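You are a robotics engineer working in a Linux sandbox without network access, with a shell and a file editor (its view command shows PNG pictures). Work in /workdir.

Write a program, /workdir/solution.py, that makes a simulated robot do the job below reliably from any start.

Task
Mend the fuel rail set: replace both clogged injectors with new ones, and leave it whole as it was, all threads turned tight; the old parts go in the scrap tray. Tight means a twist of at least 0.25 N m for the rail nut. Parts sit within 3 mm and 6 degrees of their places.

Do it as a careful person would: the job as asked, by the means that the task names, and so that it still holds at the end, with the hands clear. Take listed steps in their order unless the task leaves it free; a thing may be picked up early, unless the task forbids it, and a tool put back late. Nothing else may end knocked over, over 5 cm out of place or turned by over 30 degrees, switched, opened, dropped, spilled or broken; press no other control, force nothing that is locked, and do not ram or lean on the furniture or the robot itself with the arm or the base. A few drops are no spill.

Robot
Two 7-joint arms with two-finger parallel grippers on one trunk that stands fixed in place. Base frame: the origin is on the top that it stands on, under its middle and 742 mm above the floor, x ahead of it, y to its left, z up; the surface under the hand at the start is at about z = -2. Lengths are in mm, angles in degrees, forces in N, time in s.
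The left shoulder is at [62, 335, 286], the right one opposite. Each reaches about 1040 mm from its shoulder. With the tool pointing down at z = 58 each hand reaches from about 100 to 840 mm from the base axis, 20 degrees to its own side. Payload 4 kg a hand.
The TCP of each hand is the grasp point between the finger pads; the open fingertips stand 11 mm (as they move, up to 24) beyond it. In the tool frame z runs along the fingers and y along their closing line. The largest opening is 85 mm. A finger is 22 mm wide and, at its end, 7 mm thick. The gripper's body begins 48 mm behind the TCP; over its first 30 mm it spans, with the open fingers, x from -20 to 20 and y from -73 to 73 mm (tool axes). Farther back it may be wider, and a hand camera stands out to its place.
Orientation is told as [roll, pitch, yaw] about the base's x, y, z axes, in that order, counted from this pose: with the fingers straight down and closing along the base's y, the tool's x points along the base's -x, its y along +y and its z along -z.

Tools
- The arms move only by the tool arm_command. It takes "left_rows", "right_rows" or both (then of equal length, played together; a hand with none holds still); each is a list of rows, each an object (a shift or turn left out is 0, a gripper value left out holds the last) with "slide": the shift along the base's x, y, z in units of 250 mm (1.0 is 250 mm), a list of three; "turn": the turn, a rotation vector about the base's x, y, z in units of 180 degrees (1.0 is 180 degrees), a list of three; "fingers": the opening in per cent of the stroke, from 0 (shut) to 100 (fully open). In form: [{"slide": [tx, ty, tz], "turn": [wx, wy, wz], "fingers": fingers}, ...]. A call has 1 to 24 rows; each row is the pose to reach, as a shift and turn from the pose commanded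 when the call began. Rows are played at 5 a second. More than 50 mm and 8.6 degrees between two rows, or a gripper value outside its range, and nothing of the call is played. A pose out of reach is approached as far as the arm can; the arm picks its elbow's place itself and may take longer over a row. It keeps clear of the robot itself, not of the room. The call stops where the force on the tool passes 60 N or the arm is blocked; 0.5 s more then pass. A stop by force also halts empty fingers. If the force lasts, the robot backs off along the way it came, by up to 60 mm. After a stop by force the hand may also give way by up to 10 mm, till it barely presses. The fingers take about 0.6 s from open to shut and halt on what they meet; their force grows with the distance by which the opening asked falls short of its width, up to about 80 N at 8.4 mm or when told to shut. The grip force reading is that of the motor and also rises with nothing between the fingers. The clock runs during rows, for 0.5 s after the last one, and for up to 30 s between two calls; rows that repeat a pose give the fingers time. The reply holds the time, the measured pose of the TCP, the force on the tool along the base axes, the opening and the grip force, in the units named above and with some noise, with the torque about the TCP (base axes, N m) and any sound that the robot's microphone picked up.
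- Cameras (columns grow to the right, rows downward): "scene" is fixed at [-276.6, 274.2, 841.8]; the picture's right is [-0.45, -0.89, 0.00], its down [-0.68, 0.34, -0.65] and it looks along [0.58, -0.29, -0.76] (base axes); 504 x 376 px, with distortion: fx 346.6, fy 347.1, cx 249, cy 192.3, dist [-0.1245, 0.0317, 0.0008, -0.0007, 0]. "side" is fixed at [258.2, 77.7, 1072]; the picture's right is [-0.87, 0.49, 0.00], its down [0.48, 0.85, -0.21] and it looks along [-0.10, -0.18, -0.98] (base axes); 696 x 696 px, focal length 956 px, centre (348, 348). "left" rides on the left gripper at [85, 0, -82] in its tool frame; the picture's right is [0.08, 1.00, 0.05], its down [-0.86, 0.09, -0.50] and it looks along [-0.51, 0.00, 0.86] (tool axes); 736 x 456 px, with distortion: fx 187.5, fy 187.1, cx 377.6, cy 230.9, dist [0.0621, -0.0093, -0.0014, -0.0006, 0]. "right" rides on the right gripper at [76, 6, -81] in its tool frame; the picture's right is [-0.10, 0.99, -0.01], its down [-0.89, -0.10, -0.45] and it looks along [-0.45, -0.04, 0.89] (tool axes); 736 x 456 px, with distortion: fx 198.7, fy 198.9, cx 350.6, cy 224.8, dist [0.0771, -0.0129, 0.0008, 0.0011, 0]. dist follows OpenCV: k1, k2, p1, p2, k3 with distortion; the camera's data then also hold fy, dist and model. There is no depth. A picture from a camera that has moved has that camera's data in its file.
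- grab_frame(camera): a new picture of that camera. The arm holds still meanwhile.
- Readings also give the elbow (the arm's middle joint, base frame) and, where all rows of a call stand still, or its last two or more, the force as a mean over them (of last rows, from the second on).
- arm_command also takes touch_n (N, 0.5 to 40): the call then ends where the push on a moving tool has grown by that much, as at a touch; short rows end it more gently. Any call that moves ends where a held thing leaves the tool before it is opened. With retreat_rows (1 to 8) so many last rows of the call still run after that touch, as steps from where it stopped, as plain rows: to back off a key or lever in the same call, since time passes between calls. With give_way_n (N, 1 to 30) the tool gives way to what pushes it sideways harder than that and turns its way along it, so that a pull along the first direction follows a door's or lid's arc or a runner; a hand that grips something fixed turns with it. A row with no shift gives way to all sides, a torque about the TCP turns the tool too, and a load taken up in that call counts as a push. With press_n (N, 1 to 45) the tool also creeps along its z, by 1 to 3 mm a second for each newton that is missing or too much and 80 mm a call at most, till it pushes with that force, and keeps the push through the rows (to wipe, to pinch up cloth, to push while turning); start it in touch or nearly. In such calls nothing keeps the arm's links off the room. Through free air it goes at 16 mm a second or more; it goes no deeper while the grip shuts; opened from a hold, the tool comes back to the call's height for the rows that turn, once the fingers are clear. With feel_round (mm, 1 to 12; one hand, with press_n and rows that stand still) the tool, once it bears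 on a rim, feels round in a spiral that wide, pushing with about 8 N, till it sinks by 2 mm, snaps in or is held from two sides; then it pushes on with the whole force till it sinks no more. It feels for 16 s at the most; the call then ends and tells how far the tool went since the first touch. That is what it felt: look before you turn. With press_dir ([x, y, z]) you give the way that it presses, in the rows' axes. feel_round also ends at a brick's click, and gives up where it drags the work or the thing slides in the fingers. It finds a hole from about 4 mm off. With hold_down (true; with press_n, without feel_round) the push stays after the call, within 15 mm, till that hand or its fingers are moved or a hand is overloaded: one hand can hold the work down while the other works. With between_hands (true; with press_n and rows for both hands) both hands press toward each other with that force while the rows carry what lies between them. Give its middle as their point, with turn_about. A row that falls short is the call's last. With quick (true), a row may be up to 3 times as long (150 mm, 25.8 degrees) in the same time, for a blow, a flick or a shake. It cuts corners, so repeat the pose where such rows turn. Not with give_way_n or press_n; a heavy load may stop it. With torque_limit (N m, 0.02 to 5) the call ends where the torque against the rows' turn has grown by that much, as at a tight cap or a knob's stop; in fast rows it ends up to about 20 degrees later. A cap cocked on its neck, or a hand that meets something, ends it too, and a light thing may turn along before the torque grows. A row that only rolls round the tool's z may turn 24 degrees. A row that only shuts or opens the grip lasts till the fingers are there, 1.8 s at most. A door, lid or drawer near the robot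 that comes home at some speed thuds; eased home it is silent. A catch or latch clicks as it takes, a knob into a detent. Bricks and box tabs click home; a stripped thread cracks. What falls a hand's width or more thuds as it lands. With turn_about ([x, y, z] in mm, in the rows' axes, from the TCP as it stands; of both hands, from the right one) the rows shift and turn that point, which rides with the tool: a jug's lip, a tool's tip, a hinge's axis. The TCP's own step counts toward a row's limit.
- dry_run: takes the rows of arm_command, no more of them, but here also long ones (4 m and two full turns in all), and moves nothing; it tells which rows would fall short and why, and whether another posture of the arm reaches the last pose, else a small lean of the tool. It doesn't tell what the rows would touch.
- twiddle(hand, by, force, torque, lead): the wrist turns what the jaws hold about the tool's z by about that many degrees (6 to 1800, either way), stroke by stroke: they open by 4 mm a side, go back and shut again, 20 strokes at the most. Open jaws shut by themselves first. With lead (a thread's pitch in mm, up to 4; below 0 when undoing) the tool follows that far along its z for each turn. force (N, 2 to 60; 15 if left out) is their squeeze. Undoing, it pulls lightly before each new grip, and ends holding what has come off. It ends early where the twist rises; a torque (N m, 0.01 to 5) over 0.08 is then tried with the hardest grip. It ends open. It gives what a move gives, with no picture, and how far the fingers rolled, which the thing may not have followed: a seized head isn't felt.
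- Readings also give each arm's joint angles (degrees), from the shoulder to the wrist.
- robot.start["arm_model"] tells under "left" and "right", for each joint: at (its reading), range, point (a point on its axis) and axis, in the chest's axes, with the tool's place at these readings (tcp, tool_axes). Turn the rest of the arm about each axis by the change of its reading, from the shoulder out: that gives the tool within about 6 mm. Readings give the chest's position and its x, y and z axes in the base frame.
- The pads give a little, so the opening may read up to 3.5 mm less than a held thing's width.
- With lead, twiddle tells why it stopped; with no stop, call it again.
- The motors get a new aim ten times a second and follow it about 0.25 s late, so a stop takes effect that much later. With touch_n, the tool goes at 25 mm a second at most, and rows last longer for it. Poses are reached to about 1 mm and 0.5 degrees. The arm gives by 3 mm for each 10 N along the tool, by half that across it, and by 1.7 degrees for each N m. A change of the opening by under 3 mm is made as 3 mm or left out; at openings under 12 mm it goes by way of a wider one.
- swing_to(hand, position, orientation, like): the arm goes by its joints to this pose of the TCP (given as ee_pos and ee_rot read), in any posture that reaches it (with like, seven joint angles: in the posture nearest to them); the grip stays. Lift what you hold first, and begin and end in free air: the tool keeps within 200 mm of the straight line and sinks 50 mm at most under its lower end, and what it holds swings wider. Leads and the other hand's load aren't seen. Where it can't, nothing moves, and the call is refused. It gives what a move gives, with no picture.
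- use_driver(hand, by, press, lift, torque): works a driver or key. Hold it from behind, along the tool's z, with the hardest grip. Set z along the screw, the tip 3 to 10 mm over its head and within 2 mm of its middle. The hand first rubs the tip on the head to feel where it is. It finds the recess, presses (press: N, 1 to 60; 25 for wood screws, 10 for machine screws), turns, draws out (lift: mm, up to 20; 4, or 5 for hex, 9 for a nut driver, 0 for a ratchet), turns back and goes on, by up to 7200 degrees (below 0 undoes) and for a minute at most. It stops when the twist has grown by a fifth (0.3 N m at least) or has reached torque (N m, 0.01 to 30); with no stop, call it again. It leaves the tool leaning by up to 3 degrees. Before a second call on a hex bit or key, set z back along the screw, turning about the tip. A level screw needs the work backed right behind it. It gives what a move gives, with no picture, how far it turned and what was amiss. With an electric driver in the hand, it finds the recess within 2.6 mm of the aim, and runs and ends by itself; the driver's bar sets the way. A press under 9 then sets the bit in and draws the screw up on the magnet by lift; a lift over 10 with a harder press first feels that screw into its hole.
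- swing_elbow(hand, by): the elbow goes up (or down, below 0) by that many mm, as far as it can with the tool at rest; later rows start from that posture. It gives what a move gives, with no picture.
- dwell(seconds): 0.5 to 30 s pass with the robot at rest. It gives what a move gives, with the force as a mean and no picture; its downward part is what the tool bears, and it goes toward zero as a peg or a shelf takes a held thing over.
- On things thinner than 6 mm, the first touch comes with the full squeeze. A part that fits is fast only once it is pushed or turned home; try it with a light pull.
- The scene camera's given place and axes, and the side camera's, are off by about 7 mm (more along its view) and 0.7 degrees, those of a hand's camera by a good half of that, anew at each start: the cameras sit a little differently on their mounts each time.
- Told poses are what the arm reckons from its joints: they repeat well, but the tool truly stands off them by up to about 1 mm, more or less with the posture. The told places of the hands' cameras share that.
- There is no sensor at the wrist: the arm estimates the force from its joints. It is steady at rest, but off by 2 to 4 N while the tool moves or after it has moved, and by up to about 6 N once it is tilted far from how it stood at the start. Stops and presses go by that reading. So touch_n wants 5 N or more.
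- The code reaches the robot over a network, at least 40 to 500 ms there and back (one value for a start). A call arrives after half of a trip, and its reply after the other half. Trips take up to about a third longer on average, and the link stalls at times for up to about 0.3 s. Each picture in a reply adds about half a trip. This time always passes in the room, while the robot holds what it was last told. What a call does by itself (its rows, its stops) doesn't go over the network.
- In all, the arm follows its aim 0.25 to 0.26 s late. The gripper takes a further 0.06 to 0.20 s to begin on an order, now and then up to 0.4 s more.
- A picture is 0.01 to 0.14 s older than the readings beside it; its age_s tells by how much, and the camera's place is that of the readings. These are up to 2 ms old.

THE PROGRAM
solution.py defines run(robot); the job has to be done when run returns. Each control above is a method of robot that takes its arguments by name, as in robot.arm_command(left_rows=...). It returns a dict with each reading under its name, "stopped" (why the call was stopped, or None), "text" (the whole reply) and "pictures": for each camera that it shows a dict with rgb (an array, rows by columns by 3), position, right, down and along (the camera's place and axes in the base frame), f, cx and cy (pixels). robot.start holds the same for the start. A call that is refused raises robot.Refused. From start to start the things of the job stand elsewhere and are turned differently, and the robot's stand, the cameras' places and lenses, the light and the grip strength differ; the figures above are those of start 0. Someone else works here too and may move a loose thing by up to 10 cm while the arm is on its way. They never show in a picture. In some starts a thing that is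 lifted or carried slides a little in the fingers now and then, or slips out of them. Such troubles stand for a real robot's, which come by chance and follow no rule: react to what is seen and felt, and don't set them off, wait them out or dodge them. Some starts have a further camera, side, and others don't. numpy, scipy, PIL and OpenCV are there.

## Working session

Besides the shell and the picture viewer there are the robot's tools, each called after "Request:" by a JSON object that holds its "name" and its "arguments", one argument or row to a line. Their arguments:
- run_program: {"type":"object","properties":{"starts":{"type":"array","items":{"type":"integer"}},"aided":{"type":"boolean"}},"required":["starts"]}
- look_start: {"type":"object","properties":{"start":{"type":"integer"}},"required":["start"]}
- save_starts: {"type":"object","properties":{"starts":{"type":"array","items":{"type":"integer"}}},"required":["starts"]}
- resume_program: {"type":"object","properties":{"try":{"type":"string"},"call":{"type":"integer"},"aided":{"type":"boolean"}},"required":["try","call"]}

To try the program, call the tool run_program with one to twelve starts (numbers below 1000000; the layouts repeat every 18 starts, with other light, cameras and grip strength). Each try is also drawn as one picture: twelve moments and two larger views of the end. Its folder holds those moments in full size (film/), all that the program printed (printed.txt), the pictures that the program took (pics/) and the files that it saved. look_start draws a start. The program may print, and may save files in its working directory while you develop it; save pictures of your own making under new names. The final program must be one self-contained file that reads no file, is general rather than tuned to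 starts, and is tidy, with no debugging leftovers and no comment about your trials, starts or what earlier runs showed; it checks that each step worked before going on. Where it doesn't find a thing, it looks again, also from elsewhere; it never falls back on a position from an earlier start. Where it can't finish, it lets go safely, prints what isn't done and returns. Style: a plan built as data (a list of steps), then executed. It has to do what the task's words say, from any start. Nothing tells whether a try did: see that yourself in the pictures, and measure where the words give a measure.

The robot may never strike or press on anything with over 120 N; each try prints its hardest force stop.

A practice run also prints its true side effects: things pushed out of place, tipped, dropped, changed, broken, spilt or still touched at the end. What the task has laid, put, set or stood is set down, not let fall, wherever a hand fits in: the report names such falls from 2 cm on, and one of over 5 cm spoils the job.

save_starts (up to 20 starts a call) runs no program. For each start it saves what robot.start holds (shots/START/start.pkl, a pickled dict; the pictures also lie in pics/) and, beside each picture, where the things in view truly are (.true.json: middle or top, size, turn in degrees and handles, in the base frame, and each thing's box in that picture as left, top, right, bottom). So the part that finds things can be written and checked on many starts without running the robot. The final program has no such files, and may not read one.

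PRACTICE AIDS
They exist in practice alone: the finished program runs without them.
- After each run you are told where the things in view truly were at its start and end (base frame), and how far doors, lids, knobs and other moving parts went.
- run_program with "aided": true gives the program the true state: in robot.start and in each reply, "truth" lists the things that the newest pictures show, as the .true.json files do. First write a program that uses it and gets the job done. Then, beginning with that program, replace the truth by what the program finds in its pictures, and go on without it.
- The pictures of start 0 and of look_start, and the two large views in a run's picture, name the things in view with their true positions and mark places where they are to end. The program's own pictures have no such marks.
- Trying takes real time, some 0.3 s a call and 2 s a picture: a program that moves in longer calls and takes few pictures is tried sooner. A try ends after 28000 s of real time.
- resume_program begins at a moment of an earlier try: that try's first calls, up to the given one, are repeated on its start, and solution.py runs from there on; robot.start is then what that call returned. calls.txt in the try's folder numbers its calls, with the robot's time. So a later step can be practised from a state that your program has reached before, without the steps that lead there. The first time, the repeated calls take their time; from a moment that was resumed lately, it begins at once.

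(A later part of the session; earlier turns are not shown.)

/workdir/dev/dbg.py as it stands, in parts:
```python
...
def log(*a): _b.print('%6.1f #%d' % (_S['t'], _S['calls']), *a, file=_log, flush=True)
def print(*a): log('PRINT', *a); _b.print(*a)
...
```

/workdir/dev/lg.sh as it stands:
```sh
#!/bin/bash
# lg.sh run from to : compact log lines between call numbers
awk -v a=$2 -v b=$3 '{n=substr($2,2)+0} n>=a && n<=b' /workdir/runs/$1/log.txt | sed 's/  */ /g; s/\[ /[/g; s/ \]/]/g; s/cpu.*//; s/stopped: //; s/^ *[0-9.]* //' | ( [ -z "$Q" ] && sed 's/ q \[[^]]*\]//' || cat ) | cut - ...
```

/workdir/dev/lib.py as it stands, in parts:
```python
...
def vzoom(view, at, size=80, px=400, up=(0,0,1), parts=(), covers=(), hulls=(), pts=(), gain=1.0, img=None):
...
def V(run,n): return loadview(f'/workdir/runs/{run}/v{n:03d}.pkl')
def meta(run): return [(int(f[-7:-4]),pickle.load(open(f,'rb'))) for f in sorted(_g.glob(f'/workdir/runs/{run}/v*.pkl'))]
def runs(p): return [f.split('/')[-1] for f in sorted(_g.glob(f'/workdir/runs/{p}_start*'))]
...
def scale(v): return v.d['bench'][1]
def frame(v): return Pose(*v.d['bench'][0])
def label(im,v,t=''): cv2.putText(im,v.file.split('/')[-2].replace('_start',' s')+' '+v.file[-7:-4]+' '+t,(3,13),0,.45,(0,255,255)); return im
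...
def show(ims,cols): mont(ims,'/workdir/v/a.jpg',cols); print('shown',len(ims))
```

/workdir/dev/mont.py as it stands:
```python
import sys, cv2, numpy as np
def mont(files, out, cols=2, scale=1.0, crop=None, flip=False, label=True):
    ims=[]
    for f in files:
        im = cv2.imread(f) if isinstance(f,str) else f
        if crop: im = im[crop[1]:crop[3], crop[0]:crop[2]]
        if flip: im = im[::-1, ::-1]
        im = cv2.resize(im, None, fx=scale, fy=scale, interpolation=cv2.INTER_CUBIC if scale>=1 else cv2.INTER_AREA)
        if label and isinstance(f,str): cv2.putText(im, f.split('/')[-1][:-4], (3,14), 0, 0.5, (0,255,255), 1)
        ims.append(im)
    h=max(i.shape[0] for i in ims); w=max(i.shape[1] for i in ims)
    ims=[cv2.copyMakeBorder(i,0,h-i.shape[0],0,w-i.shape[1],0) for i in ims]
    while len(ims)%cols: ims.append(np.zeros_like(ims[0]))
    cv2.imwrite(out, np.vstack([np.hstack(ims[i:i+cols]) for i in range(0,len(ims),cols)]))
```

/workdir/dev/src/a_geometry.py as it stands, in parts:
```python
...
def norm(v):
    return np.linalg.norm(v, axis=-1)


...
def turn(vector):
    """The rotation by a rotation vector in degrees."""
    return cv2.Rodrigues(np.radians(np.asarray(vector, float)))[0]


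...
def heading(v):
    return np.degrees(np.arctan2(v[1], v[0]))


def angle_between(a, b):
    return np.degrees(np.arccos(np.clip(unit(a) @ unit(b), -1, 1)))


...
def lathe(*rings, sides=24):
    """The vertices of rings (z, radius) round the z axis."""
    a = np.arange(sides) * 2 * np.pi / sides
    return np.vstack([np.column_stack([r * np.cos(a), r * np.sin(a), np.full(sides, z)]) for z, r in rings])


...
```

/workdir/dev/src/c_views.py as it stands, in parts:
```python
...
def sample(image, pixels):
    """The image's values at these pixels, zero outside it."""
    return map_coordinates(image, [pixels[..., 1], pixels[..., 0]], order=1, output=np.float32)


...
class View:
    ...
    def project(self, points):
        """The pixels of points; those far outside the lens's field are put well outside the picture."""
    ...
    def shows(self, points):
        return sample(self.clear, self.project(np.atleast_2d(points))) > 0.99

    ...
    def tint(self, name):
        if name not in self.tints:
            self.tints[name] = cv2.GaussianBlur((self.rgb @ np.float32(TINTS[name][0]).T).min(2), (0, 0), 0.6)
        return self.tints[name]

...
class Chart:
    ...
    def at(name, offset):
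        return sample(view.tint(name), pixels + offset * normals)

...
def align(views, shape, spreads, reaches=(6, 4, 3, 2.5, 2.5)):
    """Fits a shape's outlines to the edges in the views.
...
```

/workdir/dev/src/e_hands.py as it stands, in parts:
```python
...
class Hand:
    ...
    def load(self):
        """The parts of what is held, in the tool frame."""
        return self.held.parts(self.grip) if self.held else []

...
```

View /workdir/v/a.jpg

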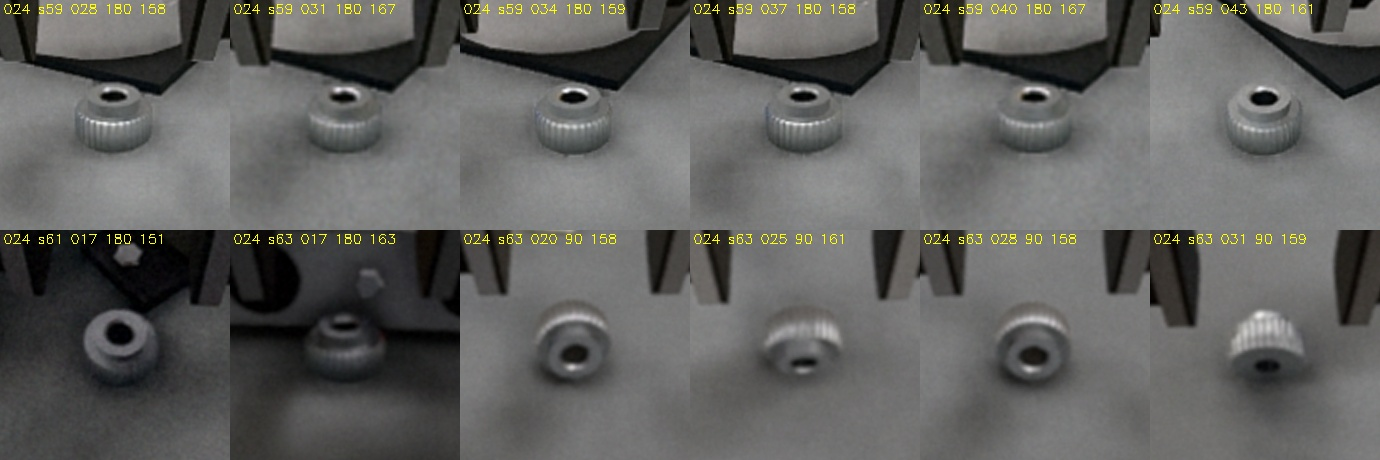

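```bash
cd /workdir/dev && cat src/c_views.py | sed -n 1,278p
```

```text
# ---------------------------------------------------------------- pictures

# A tint is the least of some linear mixes of r, g and b; a pixel has it where it passes a share of its brightness.
TINTS = {"green": ([(-0.75, 1, -0.25)], 0.5), "blue": ([(-0.7, -0.3, 1)], 0.5), "red": ([(1, -0.8, -0.2)], 0.9),
         "brown": ([(0, 1.3, -1.3), (1, -1, 0), (-0.7, 2, 0)], 0.2),
         "dark": ([(-1 / 3, -1 / 3, -1 / 3)], 0.0), "light": ([(1 / 3, 1 / 3, 1 / 3)], 0.0)}


def sample(image, pixels):
    """The image's values at these pixels, zero outside it."""
    return map_coordinates(image, [pixels[..., 1], pixels[..., 0]], order=1, output=np.float32)


def paint(canvas, pixels, value=1):
    """Fills the convex hull of the pixels."""
    if len(pixels) > 2:
        cv2.fillConvexPoly(canvas, cv2.convexHull(np.round(pixels * 8).astype(np.int32)), value, shift=3)
    return canvas


def camera_of(picture):
    return Pose(np.array(picture["position"], float),
                Rotation.from_matrix(np.column_stack([picture[k] for k in ("right", "down", "along")])).as_matrix())


class View:
    """A white-balanced picture with its camera. `clear` is 1 where no gripper is in the way."""

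    def __init__(self, picture, camera):
        self.camera, self.tool = camera, None
        self.focal = np.array([picture["f"], picture.get("fy", picture["f"])])
        self.centre = np.array([picture["cx"], picture["cy"]])
        self.dist = np.array(picture.get("dist", np.zeros(5)), float)
        rgb = np.asarray(picture["rgb"], np.float32)
        some = rgb[::4, ::4].reshape(-1, 3) + 1
        some = some[some.mean(1) > np.percentile(some.mean(1), 30)]
        some = some / some.mean(1, keepdims=True)
        greyish = some[np.ptp(some, axis=1) <= np.percentile(np.ptp(some, axis=1), 60)]
        self.rgb = rgb / np.median(greyish, axis=0)
        self.clear = np.ones(rgb.shape[:2], np.uint8)
        self.tints, self.masks = {}, {}

    def project(self, points):
        """The pixels of points; those far outside the lens's field are put well outside the picture."""
        c = self.camera.local(points)
        depth = np.maximum(c[..., 2], np.hypot(c[..., 0], c[..., 1]) / 12 + 1e-9)
        x, y = c[..., 0] / depth, c[..., 1] / depth
        k1, k2, p1, p2, k3 = self.dist
        r = x * x + y * y
        s = np.minimum(r, 5.0)
        gain = 1 + s * (k1 + s * (k2 + s * k3))
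        bent = [x * gain + 2 * p1 * x * y + p2 * (r + 2 * x * x), y * gain + p1 * (r + 2 * y * y) + 2 * p2 * x * y]
        return np.stack(bent, -1) * self.focal + self.centre

    def rays(self, pixels):
        flat = ((np.asarray(pixels, float) - self.centre) / self.focal).reshape(-1, 1, 2)
        flat = cv2.undistortPoints(flat, np.eye(3), self.dist)[:, 0]
        rays = unit(np.column_stack([flat, np.ones(len(flat))])) @ self.camera.axes.T
        return rays.reshape(np.shape(pixels)[:-1] + (3,))

    def hit(self, pixels, height):
        """Where the pixels' rays meet a level plane."""
        rays = self.rays(pixels)
        return self.camera.at + rays * ((height - self.camera.at[2]) / np.minimum(rays[..., 2:], -1e-3))

    def pixel_size(self, point):
        """About how many mm a pixel spans at this point."""
        return max(self.camera.local(point)[2], 1.0) / self.focal[0]

    def shows(self, points):
        return sample(self.clear, self.project(np.atleast_2d(points))) > 0.99

    def without(self, parts):
        """The same view, with what these parts cover left out."""
        covered = np.zeros_like(self.clear)
        for part in parts:
            points = wireframe([part], 40) if np.ptp(part, axis=0).max() > 150 else part
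            paint(covered, self.project(points[unit(self.camera.local(points))[:, 2] > 0.2]))
        view = copy.copy(self)
        view.clear = self.clear * (cv2.dilate(covered, np.ones((3, 3), np.uint8)) == 0)
        return view

    def seen_from(self, frame):
        """The same view, with its camera given in another frame."""
        view = copy.copy(self)
        view.camera = frame.inverse() @ self.camera
        return view

    def tint(self, name):
        if name not in self.tints:
            self.tints[name] = cv2.GaussianBlur((self.rgb @ np.float32(TINTS[name][0]).T).min(2), (0, 0), 0.6)
        return self.tints[name]

    def mask(self, name):
        if name not in self.masks:
            self.masks[name] = self.tint(name) > 4 + TINTS[name][1] * self.tint("light")
        return self.masks[name] & self.clear


class Chart:
    """A grid of points on a level plane, on which several views can be compared."""

    def __init__(self, xs, ys, height, step):
        self.step = step
        self.points = np.stack(np.meshgrid(np.arange(*xs, step), np.arange(*ys, step), [height], indexing="ij"), -1)[:, :, 0]

    @classmethod
    def around(cls, point, reach, step):
        return cls((point[0] - reach, point[0] + reach), (point[1] - reach, point[1] + reach), point[2], step)

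    def votes(self, views, mask_of):
        """For each point, the share of the views showing it whose mask holds there."""
        hits, seen = 0.0, 0.0
        for view in views:
            pixels = view.project(self.points)
            hits, seen = hits + sample(mask_of(view), pixels), seen + sample(view.clear, pixels)
        return hits / np.maximum(seen, 1)

    def patches(self, mask, least, most=np.inf):
        """The points of each connected patch with an area (mm2) between the bounds, the largest first."""
        count, labels, stats, _ = cv2.connectedComponentsWithStats(mask.astype(np.uint8))
        areas = stats[:, cv2.CC_STAT_AREA] * self.step ** 2
        return [self.points[labels == k] for k in np.argsort(-areas) if k and least <= areas[k] <= most]


def crossing(sightings):
    """The point nearest to the rays of sightings (view, point); if they leave it open, it keeps the first one's height."""
    weights, target = 0.002 * np.outer(Z, Z), 0.002 * sightings[0][1][2] * Z
    for view, point in sightings:
        ray = unit(point - view.camera.at)
        across = np.eye(3) - np.outer(ray, ray)
        weights, target = weights + across, target + across @ point
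    return np.linalg.solve(weights, target)


def contrast(views, places, pale, dark):
    """For each place, how much lighter (as a logarithm) the views show it at the pale offsets than at the dark ones."""
    total, count = 0.0, 0.5
    for view in views:
        light, means, weight = np.log(view.tint("light") + 10) * view.clear, [], 1.0
        for offsets in (pale, dark):
            pixels = view.project(places[:, None] + offsets)
            seen = sample(view.clear, pixels).mean(1)
            means.append(sample(light, pixels).mean(1) / np.maximum(seen, 1e-3))
            weight = weight * seen
        total, count = total + weight * (means[0] - means[1]), count + weight
    return total / count


def rectangle(points):
    """The smallest level rectangle round points: its pose, with x along its longer side, and its size."""
    centre, size, yaw = cv2.minAreaRect(np.float32(points[:, :2]))
    return upright((*centre, points[0, 2]), yaw + 90 * (size[1] > size[0])), sorted(size, reverse=True)


def hidden(points, eye, cover):
    """Which points a convex part hides from an eye."""
    faces = ConvexHull(cover).equations
    at_eye, at_points = faces[:, :3] @ eye + faces[:, 3], points @ faces[:, :3].T + faces[:, 3]
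    crossings = at_eye / (at_eye - at_points + 1e-12)
    enters = np.where(at_eye > at_points, crossings, 0).max(1)
    leaves = np.where(at_eye > at_points, np.inf, crossings).min(1)
    return (enters < leaves) & (enters < 1 - 1 / norm(points - eye))


def outline(view, parts, covers=()):
    """Points along the outline of convex parts: weights over their vertices, and outward normals.

    Stretches within another part, or behind one of the covers, are left out.
    """
    def polygon(vertices):
        pixels = view.project(vertices)
        order = cv2.convexHull(pixels.astype(np.float32), returnPoints=False)[:, 0]
        sides = pixels[np.roll(order, -1)] - pixels[order]
        normals = unit(sides[:, ::-1] * (1, -1))
        return order, norm(sides), normals, (normals * pixels[order]).sum(1)

    vertices = np.vstack(parts)
    polygons = [polygon(part) for part in parts]
    weights, normals, owners, first = [], [], [], 0
    for k, (order, lengths, outward, _) in enumerate(polygons):
        ends = np.cumsum(lengths)
        along = np.linspace(0, ends[-1], int(np.clip(ends[-1] / 1.5, 16, 240)), endpoint=False) + 1e-6
        side = np.minimum(np.searchsorted(ends, along), len(order) - 1)
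        rest = (ends[side] - along) / np.maximum(lengths[side], 1e-9)
        weight = np.zeros((len(along), len(vertices)))
        weight[np.arange(len(along)), first + order[side]] = rest
        weight[np.arange(len(along)), first + np.roll(order, -1)[side]] += 1 - rest
        weights.append(weight)
        normals.append(outward[side])
        owners.append(np.full(len(along), k))
        first += len(parts[k])
    weights, normals, owners = np.vstack(weights), np.vstack(normals), np.concatenate(owners)
    points = weights @ vertices
    pixels = view.project(points)
    keep = (sample(view.clear, pixels + normals) > 0.99) & (sample(view.clear, pixels - normals) > 0.99)
    for k, (_, _, outward, offsets) in enumerate(polygons):
        keep &= (owners == k) | (((pixels + normals) @ outward.T - offsets).max(1) > 0.7)
    for cover in covers:
        keep &= ~hidden(points, view.camera.at, cover)
    return weights[keep], normals[keep]


def falls(view, tint, pixels, normals):
    """By how much a tint falls along the normals; "any" takes any change of colour, "line" a dark line."""
    def at(name, offset):
        return sample(view.tint(name), pixels + offset * normals)

    if tint == "line":
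        return np.minimum(at("light", -1.8), at("light", 1.8)) - at("light", 0)
    if tint == "any":
        return np.sqrt(sum((at(name, -0.8) - at(name, 0.8)) ** 2 for name in ("light", "blue", "red")))
    return at(tint, -0.8) - at(tint, 0.8)


def find_edges(view, tint, pixels, normals, reach):
    """Where the tint falls most steeply along each normal, within reach pixels, and by how much."""
    steps = np.arange(-reach, reach + 0.01, 0.25)
    fall = falls(view, tint, pixels[:, None] + normals[:, None] * steps[:, None], normals[:, None])
    peak = (fall * (1 - 0.3 * (steps / reach) ** 2)).argmax(1)
    strength = fall[np.arange(len(peak)), peak]
    weight = np.clip(fall - 0.6 * strength[:, None], 1e-9, None) * (abs(steps - steps[peak][:, None]) < 1.6)
    return pixels + normals * ((weight * steps).sum(1) / weight.sum(1))[:, None], strength


def align(views, shape, spreads, reaches=(6, 4, 3, 2.5, 2.5)):
    """Fits a shape's outlines to the edges in the views.

    shape(x) lists (tint, parts, covers); each x is expected within its spread of zero.
    Returns x and, for each outline, the share of it that then lies on an edge.
    """
    spreads = np.array(spreads, float)
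    x = np.zeros(len(spreads))
    shares = np.zeros(len(shape(x)))
    for reach in reaches:
        shapes = [shape(x)] + [shape(x + step) for step in np.diag(spreads * 1e-3)]
        slopes, misses, strengths, owners = [], [], [], []
        for (k, (tint, parts, covers)), view in itertools.product(enumerate(shapes[0]), views):
            weights, normals = outline(view, parts, covers)
            if len(weights) < 4:
                continue
            pixels = view.project(weights @ np.array([np.vstack(version[k][1]) for version in shapes]))
            edges, strength = find_edges(view, tint, pixels[0], normals, reach)
            slopes.append(((pixels[1:] - pixels[0]) * normals).sum(2).T * 1e3)
            misses.append(((edges - pixels[0]) * normals).sum(1))
            strengths.append(np.clip(strength / max(np.percentile(strength, 60), 8.0), 0, 1))
            owners += [k] * len(weights)
        if not slopes:
            break
        slopes, misses, strengths = np.vstack(slopes), np.concatenate(misses), np.concatenate(strengths)
        change = np.zeros(len(x))
        for slack in np.geomspace(reach / 2, reach / 6, 5):
            weighted = slopes.T * strengths ** 2 / (1 + ((misses - slopes @ change) / slack) ** 2)
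            change = np.linalg.solve(weighted @ slopes + np.eye(len(x)), weighted @ misses - x / spreads)
        x = x + change * spreads
        on_edge = (abs(misses - slopes @ change) < 1.0) & (strengths > 0.35)
        shares = np.bincount(owners, on_edge, len(shares)) / np.maximum(np.bincount(owners, None, len(shares)), 1)
    return x, shares


def overlap(views, tint, parts, covers=()):
    """How well the parts cover the patch of a tint where they are, from 0 to 1."""
    middle, both, either = np.vstack(parts).mean(0), 0, 1
    for view in views:
        pixels = view.project(np.vstack(parts))
        span = 1.4 * np.ptp(pixels, axis=0).max()
        corner = (pixels.min(0) + pixels.max(0) - span) / 2
        grid = corner + np.dstack(np.meshgrid(np.arange(96), np.arange(96))) * span / 96
        drawn = np.zeros((96, 96), np.uint8)
        for part in parts:
            paint(drawn, (view.project(part) - corner) * 96 / span)
        for cover in covers:
            if norm(cover.mean(0) - view.camera.at) < norm(middle - view.camera.at):
                paint(drawn, (view.project(cover) - corner) * 96 / span, 2)
        counted = (drawn < 2) & (sample(view.clear, grid) > 0.99)
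        seen = sample(view.mask(tint), grid)[counted] > 0.5
        both, either = both + np.sum(seen & (drawn[counted] > 0)), either + np.sum(seen | (drawn[counted] > 0))
    return both / either
```

```bash
cd /workdir/dev && cat > t18.py <<'E'
from lib import *
# collects pairs of close looks at loose nuts
out=[]
for r in [r for p in ('018','019','020','021','022','023','024') for r in runs(p)]:
    M=meta(r); skip=False
    for (n,d),(m,e) in zip(M,M[1:]):
        if skip: skip=False; continue
        if 'nut' in (d['tag'] or '') and d['who'].endswith('look_at') and e['who'].endswith('look_at') and d['truth'] and e['truth']:
            skip=True
            vs=[V(r,n),V(r,m)]
            for t in e['truth']:
                c=np.array(t.get('centre',(0,0,99)),float)
                if 'nut' in t['name'] and c[2]<100 and all(v.shows(c[None]).all() for v in vs) and any(u.get('centre')==t['centre'] for u in d['truth']):
                    out.append(dict(r=r,n=n,m=m,c=c,tilt=t['tilt'],yaw=t['yaw'],D=max(norm(v.camera.at-c) for v in vs),table=frame(vs[0]).at[2],s=scale(vs[0]),t=t))
pickle.dump(out,open('/workdir/dev/nuts.pkl','wb'))
import collections
print(collections.Counter((round(o['tilt']/30)*30,o['D']<270) for o in out)); print(out[-1]['t'])
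for o in out:
    if o['D']<270 and o['tilt']>20: print(o['r'],o['n'],o['c'],o['tilt'],round(o['D']),round(o['c'][2]-7.5*o['s']-o['table'],1))
print(np.array([o['c'][2]-7.5*o['s']-o['table'] for o in out if o['tilt']<5 and o['D']<270]).round(1))
E
python3 t18.py
```

```text
Counter({(0, np.True_): 73, (0, np.False_): 29, (180, np.True_): 19, (90, np.False_): 13, (180, np.False_): 11, (90, np.True_): 5})
{'name': 'rail nut', 'centre': [495.0, -376.0, 4.0], 'size': [23.0, 23.0, 14.0], 'yaw': -4.0, 'tilt': 90, 'foot_top_z': [-10.0, 18.0]}
023_start44 81 [191.  26.   1.] 180 173 -0.2
023_start44 83 [191.  26.   1.] 180 214 -0.2
023_start44 85 [191.  26.   1.] 180 214 -0.2
023_start44 87 [191.  26.   1.] 180 214 -0.2
024_start58 15 [298. -60.   6.] 180 270 8.9
024_start58 17 [298. -60.   6.] 180 266 8.9
024_start58 19 [298. -60.   6.] 180 260 8.9
024_start58 21 [298. -60.   6.] 180 259 8.9
024_start58 23 [298. -60.   6.] 180 213 8.9
024_start58 25 [298. -60.   6.] 180 265 8.9
024_start58 27 [298. -60.   6.] 180 267 8.9
024_start59 26 [114. 251.   3.] 180 266 2.1
024_start59 29 [114. 251.   3.] 180 269 2.1
024_start59 32 [114. 251.   3.] 180 223 2.1
024_start59 41 [114. 251.   3.] 180 270 2.1
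024_start59 44 [114. 251.   3.] 180 236 2.1
024_start61 15 [290. 224.   1.] 180 208 -6.1
024_start62 80 [415. 326.   1.] 180 180 0.4
024_start63 15 [201. 189.   0.] 180 264 2.6
024_start63 18 [ 521. -329.    4.] 90 177 6.6
024_start63 21 [ 496. -326.    4.] 90 218 6.6
024_start63 23 [ 496. -326.    4.] 90 175 6.6
024_start63 26 [ 496. -351.    4.] 90 177 6.6
024_start63 29 [ 495. -376.    4.] 90 177 6.6
[-0.1 -0.1  1.2  1.2 -0.3  0.2  0.2  0.2  0.7  0.7  1.   1.   3.5 -1.4 -1.4 -0.5 -0.5  0.9  0.9  0.8  0.8  0.8 -0.3 -0.3  0.8  0.8  0.8  0.8  0.8  0.3  0.3 -0.2 -0.2 -0.5 -0.5 -0.2 -0.2 -0.2 -0.2
 -0.2 -0.2 -0.2 -0.2 -0.3 -0.3 -0.  -0.  -0.2 -0.2  0.1  0.1 -0.2 -0.2 -0.2  1.4  1.4  1.4  2.8  0.4  0.4  0.4  0.3  0.7  0.7  0.7  2.1 -1.2 -0.  -0.  -0.  -0.   0.4  0.4]
```

```bash
cd /workdir/dev && cat > t17.py <<'E'
from lib import *
O=[o for o in pickle.load(open('nuts.pkl','rb')) if o['D']<271]
ims=[]
inv=[o for o in O if o['tilt']>150]; up=[o for o in O if o['tilt']<20]
for o in [inv[i] for i in (0,1,4,8,11,13,16,17,18,5,15,9)]+up[::6][:12]:
    for n in (o['n'],o['m']):
        v=V(o['r'],n); ims.append(label(vzoom(v,o['c'],60,170,gain=1.3),v,'%d'%(o['tilt'])))
show(ims,8)
E
python3 t17.py
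```

```text
shown 48
```

View /workdir/v/a.jpg

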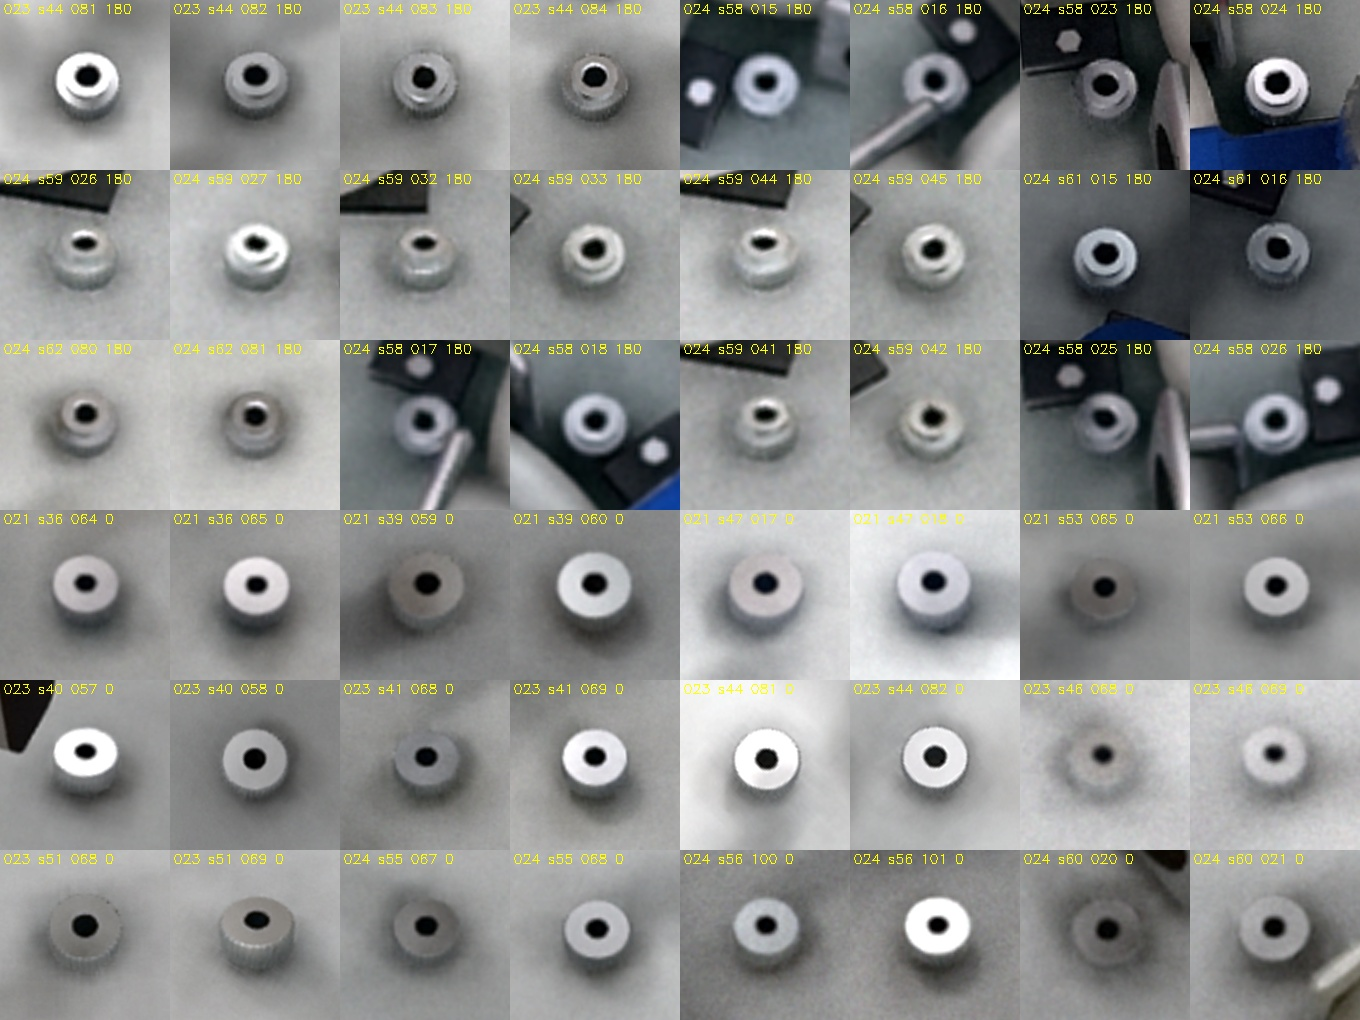

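```bash
cd /workdir/dev && cat > t19.py <<'E'
from lib import *
O=[o for o in pickle.load(open('nuts.pkl','rb')) if o['D']<271 and abs(o['tilt']-90)>60]
R=[]
for o in O:
    vs=[V(o['r'],o['n']),V(o['r'],o['m'])]; s=o['s']; top=o['c']+7.5*s*Z
    x,sh=align(vs,lambda x:[("dark",[top+x+lathe((0,4.1))*s],[])],(2,2,2),(3,2.5,2,2)); top=top+x
    y,sh2=align(vs,lambda x:[("any",[top+lathe((x[0]-1.75,11.9))*s],[])],(4,),(2.5,2.5,2.5))
    f=[]
    for v in vs:
        L=np.log(v.tint('light')+10); h=heading(v.camera.at-top)
        dirs=np.array([turn(Z*(h+a))@X for a in range(-50,51,10)])
        prof=np.array([sample(L,v.project(top+dirs*r*s)) for r in np.arange(6.5,10.3,.5)])
        f.append(np.ptp(prof,axis=0).mean())
    R.append((o['tilt'],y[0]-1.75,min(f),max(f),o['r'],o['n'],x.round(1),round(o['D']),[round(angle_between(v.camera.at-top,Z)) for v in vs]))
R.sort(key=lambda r:(r[0],r[1]))
up=[r for r in R if r[0]<20]
for r in up[:8]+sorted(up,key=lambda r:-r[3])[:6]+[r for r in R if r[0]>20]: print('%d step %.1f f %.3f %.3f'%r[:4],*r[4:])
print(np.array([r[1] for r in up]).round(1))
E
python3 t19.py
```

```text
0 step -1.5 f 0.040 0.059 021_start40 54 [ 0.5  0.1 -1. ] 212 [21, 21]
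0 step -0.9 f 0.034 0.043 024_start60 20 [0.9 0.2 0.1] 218 [22, 22]
0 step -0.9 f 0.032 0.035 023_start46 68 [-0.7 -0.  -0.1] 179 [29, 29]
0 step -0.8 f 0.016 0.022 021_start36 75 [0.4 0.1 0.1] 186 [28, 28]
0 step -0.8 f 0.041 0.089 023_start40 59 [-0.1 -0.5 -0.5] 171 [28, 27]
0 step -0.7 f 0.011 0.040 024_start57 92 [ 0.4  0.4 -1. ] 172 [29, 29]
0 step -0.7 f 0.023 0.036 024_start54 76 [-0.3 -0.4  0.2] 173 [28, 28]
0 step -0.6 f 0.032 0.036 021_start39 70 [-0.9  0.8 -0.7] 178 [27, 27]
0 step 0.5 f 0.042 0.508 024_start54 168 [ 0.  -2.2  1.4] 230 [47, 39]
0 step -0.3 f 0.031 0.121 023_start52 68 [0.3 0.4 0.9] 176 [29, 29]
0 step 0.6 f 0.020 0.114 021_start49 69 [-0.3  0.4  0.8] 183 [29, 29]
0 step 0.0 f 0.002 0.108 024_start54 116 [ 0.1 -1.8  1.2] 261 [41, 41]
0 step -0.8 f 0.041 0.089 023_start40 59 [-0.1 -0.5 -0.5] 171 [28, 27]
0 step -0.4 f 0.041 0.083 024_start60 69 [ 0.9 -0.4 -0.1] 263 [47, 19]
180 step -7.1 f 0.237 0.407 024_start58 19 [ 0.4 -0.3 -5. ] 260 [17, 18]
180 step -5.3 f 0.086 0.342 024_start59 26 [-0.1  0.2 -1.2] 266 [46, 42]
180 step -5.2 f 0.137 0.163 024_start59 41 [-0.4  0.2 -1.5] 270 [41, 31]
180 step -5.1 f 0.179 0.324 024_start58 17 [ 0.1 -0.  -1.9] 266 [20, 19]
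180 step -5.1 f 0.266 0.757 024_start58 23 [ 0.5 -0.3 -4.5] 213 [21, 22]
180 step -5.0 f 0.082 0.251 024_start59 32 [-0.4 -0.  -1.2] 223 [47, 24]
180 step -4.7 f 0.222 0.355 024_start58 27 [ 0.2 -0.2 -2.3] 267 [20, 20]
180 step -4.5 f 0.061 0.276 024_start59 44 [-0.6 -0.  -0.9] 236 [44, 24]
180 step -4.5 f 0.280 0.573 024_start61 15 [-1.2 -0.1 -2.2] 208 [23, 22]
180 step -4.4 f 0.087 0.284 024_start59 29 [ 0.1 -0.2 -0.7] 269 [40, 41]
180 step -4.4 f 0.137 0.380 024_start58 21 [ 0.2 -0.3 -1.8] 259 [20, 20]
180 step -4.4 f 0.066 0.280 024_start58 15 [ 0.4 -0.1 -1.5] 270 [20, 19]
180 step -4.1 f 0.221 0.252 023_start44 83 [ 0.2 -0.3 -0.2] 214 [22, 28]
180 step -3.9 f 0.329 0.512 024_start63 15 [-1.   0.8 -1. ] 264 [18, 18]
180 step -3.8 f 0.202 0.320 024_start58 25 [-0.   0.1 -1.3] 265 [24, 19]
180 step -3.7 f 0.333 0.548 023_start44 81 [-0.2 -0.4 -0.3] 173 [28, 27]
180 step -3.6 f 0.082 0.303 024_start59 38 [ 0.2  0.1 -0.5] 271 [22, 43]
180 step -3.6 f 0.267 0.274 023_start44 85 [ 0.1 -0.8  0.1] 214 [22, 28]
180 step -3.5 f 0.111 0.422 023_start44 87 [ 0.2 -0.5 -0.1] 214 [22, 22]
180 step -2.2 f 0.116 0.175 024_start62 80 [ 0.4 -0.   0.3] 180 [29, 29]
[-1.5 -0.9 -0.9 -0.8 -0.8 -0.7 -0.7 -0.6 -0.6 -0.6 -0.6 -0.5 -0.5 -0.5 -0.5 -0.5 -0.5 -0.4 -0.4 -0.4 -0.4 -0.4 -0.4 -0.4 -0.4 -0.4 -0.4 -0.4 -0.4 -0.4 -0.3 -0.3 -0.3 -0.3 -0.3 -0.3 -0.3 -0.3 -0.2
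 -0.2 -0.2 -0.2 -0.2 -0.2 -0.2 -0.2 -0.1 -0.1 -0.1 -0.1 -0.1 -0.  -0.  -0.  -0.   0.   0.   0.   0.   0.   0.   0.   0.1  0.1  0.1  0.2  0.3  0.3  0.4  0.5  0.5  0.6  0.7]
```

```bash
cd /workdir/dev && W=150 ./lg.sh 024_start63 118 232 | grep -E "SEE|close_on|park|let_go|lift|PRINT|dry" | cut -c1-150; sed -n 1,68p src/b_robot_model.py; cat t16.py
```

```text
#119 SEE nut find match 0.70 [199.8 189.2 -3.5] yaw 180.0 tilt 180.0 | err [-1.2 0.2 -3.5] yaw 97.0 tilt 180 
#126 SEE nut fit match 0.62 [199.9 189.5 -3.1] yaw 180.0 tilt 180.0 | err [-1.1 0.5 -3.1] yaw 97.0 tilt 180 
#126 SEE nut fit match 0.42 [199.9 189.8 -3.2] yaw 180.0 tilt 180.0 | err [-1.1 0.8 -3.2] yaw 97.0 tilt 180 
#128 R shift<feel<close_on [191. 189.6 19.] [0. -32. 0.2] g 34.8 F [-5 1 0] T 0.09
#129 R set_gap<close_on<pick_up [191.1 189.3 19.1] [0. -32. 0.2] g 23.2 F [-4 -1 0] T 0.09
#130 R shift<lift<pick_up [191.5 189.7 49.] [0. -31.9 0.1] g 23.2 F [-2 0 -1] T 0.07
#135 R shift<feel<park [519.9 -344.8 20.1] [0.4 44.4 -89.7] g 22.3 F [-1 0 1] T 0.03 stopped in row 15 (right hand): the force on the tool changed by 
#136 R shift<feel<park [520.1 -344.9 20.1] [0. 44.4 -89.8] g 22.3 F [-1 0 1] T 0.01 stopped in row 4 (right hand): the force on the tool changed by as
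#137 R set_gap<let_go<park [520.1 -344.8 20.1] [0.5 44. -89.5] g 34.4 F [-1 1 1] T -0.01
#138 R follow<move<let_go [520.3 -369.3 45.2] [0.5 44. -89.5] g 34.4 F [-2 0 0] T -0.27
#146 SEE nut find match 0.59 [521.9 -328.4 4.4] yaw 84.5 tilt 90.0 | err [0.9 0.6 0.4] yaw 0.0 tilt 90 
#150 SEE nut fit match 0.65 [521.2 -328.1 4.] yaw 85.3 tilt 90.0 | err [0.2 0.9 -0.] yaw 0.0 tilt 90 
#150 SEE nut fit match 0.82 [520.5 -326.5 2.9] yaw 91.4 tilt 90.0 | err [-0.5 2.5 -1.1] yaw 0.0 tilt 90 
#152 R shift<feel<close_on [521. -332. 21.2] [0. -25.2 84.6] g 34.8 F [-1 -2 0] T 0.04
#153 R set_gap<close_on<pick_up [521.1 -332. 21.4] [-0.1 -25.2 84.6] g 22.8 F [-1 -2 0] T 0.04
#154 R shift<lift<pick_up [521.4 -332. 50.8] [-0.1 -25.2 84.6] g 22.8 F [-1 -1 0] T -0.17
#157 R shift<feel<park [495.2 -328.5 21.3] [0.1 -25.1 84.5] g 22.8 F [-1 0 2] T 0.07 stopped in row 14 (right hand): the force on the tool changed by 
#158 R shift<feel<park [495.3 -328.7 21.3] [0.1 -25.1 84.5] g 22.8 F [-1 0 2] T 0.03 stopped in row 4 (right hand): the force on the tool changed by a
#159 R set_gap<let_go<park [495.3 -328.6 21.2] [0.1 -25.1 84.5] g 34.4 F [-1 0 2] T 0.03
#160 R follow<move<let_go [493.2 -344.2 52.9] [0.1 -25.1 84.5] g 34.4 F [0 0 2] T -0.1
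#168 SEE nut find match 0.49 [498.9 -324.8 2.1] yaw 75.2 tilt 90.0 | err [2.9 1.2 -1.9] yaw -4.0 tilt 90 
#175 SEE nut find match 0.70 [495.1 -325.1 3.3] yaw 87.8 tilt 90.0 | err [-0.9 0.9 -0.7] yaw -4.0 tilt 90 
#179 SEE nut fit match 0.74 [495.2 -324.8 3.] yaw 129.1 tilt 89.9 | err [-0.8 1.2 -1.] yaw -4.0 tilt 90 
#179 SEE nut fit match 0.86 [495.5 -324.1 2.] yaw 128.2 tilt 89.9 | err [-0.5 1.9 -2.] yaw -4.0 tilt 90 
#182 R shift<feel<close_on [495.5 -324.6 22.4] [0.3 0.3 84.3] g 35.5 F [-1 0 0] T 0.21
#183 R set_gap<close_on<pick_up [495.7 -324.7 22.8] [0.3 0.3 84.3] g 22.8 F [-1 0 0] T 0.2
#184 R shift<lift<pick_up [495.2 -325.1 52.5] [0.3 0.3 84.2] g 22.8 F [0 -1 -1] T -0.08
#187 R shift<feel<park [495.2 -349.7 22.7] [0. -0.1 84.7] g 22.8 F [-1 -2 1] T 0.06 stopped in row 14 (right hand): the force on the tool changed by a
#188 R shift<feel<park [495.3 -349.6 22.7] [0. -0.1 84.7] g 22.8 F [-1 -1 1] T 0.01 stopped in row 5 (right hand): the force on the tool changed by as
#189 R set_gap<let_go<park [495.3 -349.6 22.6] [0. -0.1 84.8] g 34.4 F [0 -1 0] T 0.01
#190 R follow<move<let_go [494.7 -349.8 58.2] [-0.3 -0.1 84.7] g 34.4 F [-2 -1 0] T -0.02
#198 SEE nut find match 0.82 [495.3 -350.5 3.8] yaw 87.1 tilt 90.0 | err [-0.7 0.5 -0.2] yaw -4.0 tilt 90 
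#202 SEE nut fit match 0.78 [495.4 -350.4 3.7] yaw 111.5 tilt 89.8 | err [-0.6 0.6 -0.3] yaw -4.0 tilt 90 
#202 SEE nut fit match 0.84 [495.5 -348.7 2.5] yaw 112.2 tilt 89.8 | err [-0.5 2.3 -1.5] yaw -4.0 tilt 90 
#204 R shift<feel<close_on [494.6 -353.6 20.8] [-0.1 -24.9 84.6] g 35.2 F [-1 0 -1] T 0.08
#205 R set_gap<close_on<pick_up [494.4 -353.7 21.] [-0.1 -24.9 84.6] g 22.8 F [-1 0 -1] T 0.09
#206 R shift<lift<pick_up [494.6 -353.8 51.5] [-0.2 -24.9 84.7] g 22.8 F [-2 -1 0] T -0.12
#209 R shift<feel<park [494.4 -378.4 20.8] [0. -25.2 84.8] g 22.8 F [-3 0 1] T -0.17 stopped in row 14 (right hand): the force on the tool changed by 
#210 R shift<feel<park [494.4 -378.5 20.8] [0. -25.2 84.8] g 22.8 F [-2 0 0] T -0.16 stopped in row 4 (right hand): the force on the tool changed by a
#211 R set_gap<let_go<park [494.4 -378.4 20.8] [0. -25.2 84.8] g 34.4 F [-2 0 -1] T -0.17
#212 R follow<move<let_go [493. -393.3 52.7] [0. -25.2 84.8] g 34.4 F [-2 -1 2] T -0.14
#220 SEE nut find match 0.74 [494.7 -372.2 -1.9] yaw 86.1 tilt 90.0 | err [-0.3 3.8 -5.9] yaw -4.0 tilt 90 
#225 SEE nut fit match 0.52 [494.3 -373.2 0.1] yaw 87.1 tilt 90.0 | err [-0.7 2.8 -3.9] yaw -4.0 tilt 90 
#225 SEE nut fit match 0.47 [494.5 -373.5 0.6] yaw 94.0 tilt 90.0 | err [-0.5 2.5 -3.4] yaw -4.0 tilt 90 
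#227 R shift<feel<close_on [494.8 -372.2 16.2] [-0.2 0.1 -94.1] g 34.8 F [-1 0 0] T 0.04
#228 R set_gap<close_on<pick_up [494.8 -372.3 16.7] [-0.2 0.1 -94.1] g 22.3 F [0 -1 0] T 0.04
#229 R shift<lift<pick_up [494.9 -372.6 46.9] [-0.2 0.1 -94.1] g 22.3 F [-1 0 0] T 0.02
#229 PRINT Trouble in the step 'take off the first rail nut': there is no pose with room enough.
#230 PRINT Trouble in the step 'take off the first rail nut': there is no pose with room enough.
#231 PRINT Trouble in the step 'take off the first rail nut': there is no pose with room enough.
#232 PRINT Trouble in the step 'take off the first rail nut': there is no pose with room enough.
# ---------------------------------------------------------------- the robot's shape

OPEN = 85.3
SHOULDER = np.array([60.0, 330.0, 285.6])
UPPER_ARM, FOREARM, HAND_LENGTH = 420.8, 314.4, 309.5
JOINTS_EASY = np.array([(-120, 120), (-60, 90), (-1, 1), (25, 134), (-100, 100), (28, 100), (-110, 110)])
JOINTS_POSSIBLE = np.array([(-165, 165), (-110, 120), (-2, 2), (10, 142), (-150, 150), (12, 113), (-150, 150)])
JOINT_LEVERS = np.array([1, 1, 0, 0.8, 0.5, 0.6, 0.25])
WRIST_PARTS = [lathe((-135, 40), (-350, 50), sides=12), box((30, 74), (-47, 47), (-170, -133)),
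               box((30, 115), (-24, 24), (-128, -68))]
STAND_PARTS = ([lathe((-15, 60), (135, 60)), box((-115, 0), (-36, 36), (85, 135)), rod((-20, 0, 100), (-100, 0, 750), 32)]
               + [part + SHOULDER * (1, side, 0) for side in (-1, 1)
                  for part in (box((-52, 52), (-52, 52), (-15, 6)), lathe((0, 48), (200, 48), (250, 58), (335, 58)))])


def fingertip(gap):
    """How far the fingertips stand beyond the TCP at this opening."""
    return np.sqrt(57.15 ** 2 - (gap / 2 - 5.4) ** 2) - 32.3


def gripper_parts(gap):
    """The gripper as convex parts in the tool frame."""
    h, t = gap / 2, fingertip(gap)
    knuckle = box((-13.5, 13.5), (h + 21, h + 31), (t - 55, t - 46))
    hinge = box((-19.5, 19.5), (h + 1, h + 13), (t - 50, t - 39))
    finger = [box((-11, 11), (h, h + 7), (t - 38, t)),
              box((-7.5, 7.5), (h + 6, h + 14), (t - 42, t - 5)),
              np.vstack([knuckle, hinge * (0.7, 1, 1)]),
              np.vstack([knuckle, box((-13.5, 13.5), (50, 63 + h / 8), (-68 - h / 2, -60 - h / 2))]),
              np.vstack([hinge, box((-19.5, 19.5), (7, 19), (-83, -72))])]
    return finger + [part * (1, -1, 1) for part in finger] + [lathe((-56, 30), (-73, 40), (-135, 40), sides=12)]


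@functools.lru_cache(maxsize=None)
def hand_points(gap):
    """Points all over the gripper, its camera and the wrist, in the tool frame."""
    return np.vstack([wireframe(gripper_parts(gap), 12), wireframe(WRIST_PARTS, 30)])


def joints_for(side, tool):
    """The joint angles that give a tool pose with the elbow up (side: 1 left, -1 right)."""
    wrist = tool.backed(HAND_LENGTH).at - SHOULDER * (1, side, 1)
    bend = np.arccos(np.clip((wrist @ wrist - UPPER_ARM ** 2 - FOREARM ** 2) / (2 * UPPER_ARM * FOREARM), -1, 1))
    lean = np.arctan2(norm(wrist[:2]), wrist[2]) - np.arctan2(FOREARM * np.sin(bend), UPPER_ARM + FOREARM * np.cos(bend))
    m = (turn(Z * heading(wrist)) @ turn(Y * np.degrees(lean + bend))).T @ tool.axes * (-1, -1, 1)
    rest = [lean, 0, bend, side * np.arctan2(m[1, 2], m[0, 2]), np.arccos(np.clip(m[2, 2], -1, 1)),
            side * np.arctan2(m[2, 1], -m[2, 0])]
    return np.array([-side * heading(wrist), *np.degrees(rest)])


def tool_for(side, joints):
    """The inverse of joints_for."""
    upper = turn(Z * -side * joints[0]) @ turn(Y * joints[1])
    fore = upper @ turn(Y * joints[3])
    axes = fore @ turn(Z * side * joints[4]) @ turn(Y * joints[5]) @ turn(Z * (side * joints[6] + 180))
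    wrist = SHOULDER * (1, side, 1) + UPPER_ARM * upper[:, 2] + FOREARM * fore[:, 2]
    return Pose(wrist + HAND_LENGTH * axes[:, 2], axes)


def elbow_for(side, tool):
    joints = joints_for(side, tool)
    return SHOULDER * (1, side, 1) + turn(Z * -side * joints[0]) @ turn(Y * joints[1]) @ (UPPER_ARM * Z)


def strain(side, tool):
    """0 for an easy posture, 1 more for each joint that is close to its end, infinite out of reach."""
    shares = ((joints_for(side, tool)[:, None] - JOINTS_EASY) / (JOINTS_POSSIBLE - JOINTS_EASY)).max(1).clip(0)
    return np.inf if shares.max() > 1 else float(shares @ shares)
import sys; sys.argv=['x']
src=open('mock.py').read().split("if __name__")[0]; exec(src)
G.update(i=8,log=[],r=R(8),v=False); w=Worker(G['r']); w.bench=Bench([]); b=w.bench; nut=b.nuts[0]; nut.mounted=False
rng=np.random.default_rng(0)
for k in range(24):
    c=np.array([191,26,b.table+7]) if k==0 else np.array([rng.uniform(120,550),rng.uniform(-500,500),b.table+7])
    A=DOWN if k%2==0 else turn(Z*rng.uniform(0,360))@turn(Y*90); c[2]+=4.6*(k%2)
    if Solid(b.parts([nut])).clearance(c[None])<15: continue
    nut.pose=nut.centred(c,A); w.tried.clear(); o=[c.round(),'inv' if k%2==0 else 'edge']
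    try:
        h=w.pick_up(nut); o+=[h.name,'lean %.0f'%angle_between(h.aim.axes[:,2],-Z),'tip %.1f'%(fingertip(23)-nut.middle(h.grip)[2]),G['log'][-1]]; w.park(h,[h]); o+=[G['log'][-1],nut.middle().round(),'tilt %.0f'%angle_between(nut.pose.axes[:,2],Z)]
    except Trouble as e:
        o+=[e]
        for h in w.hands: h.held=None
    print(*o)
```

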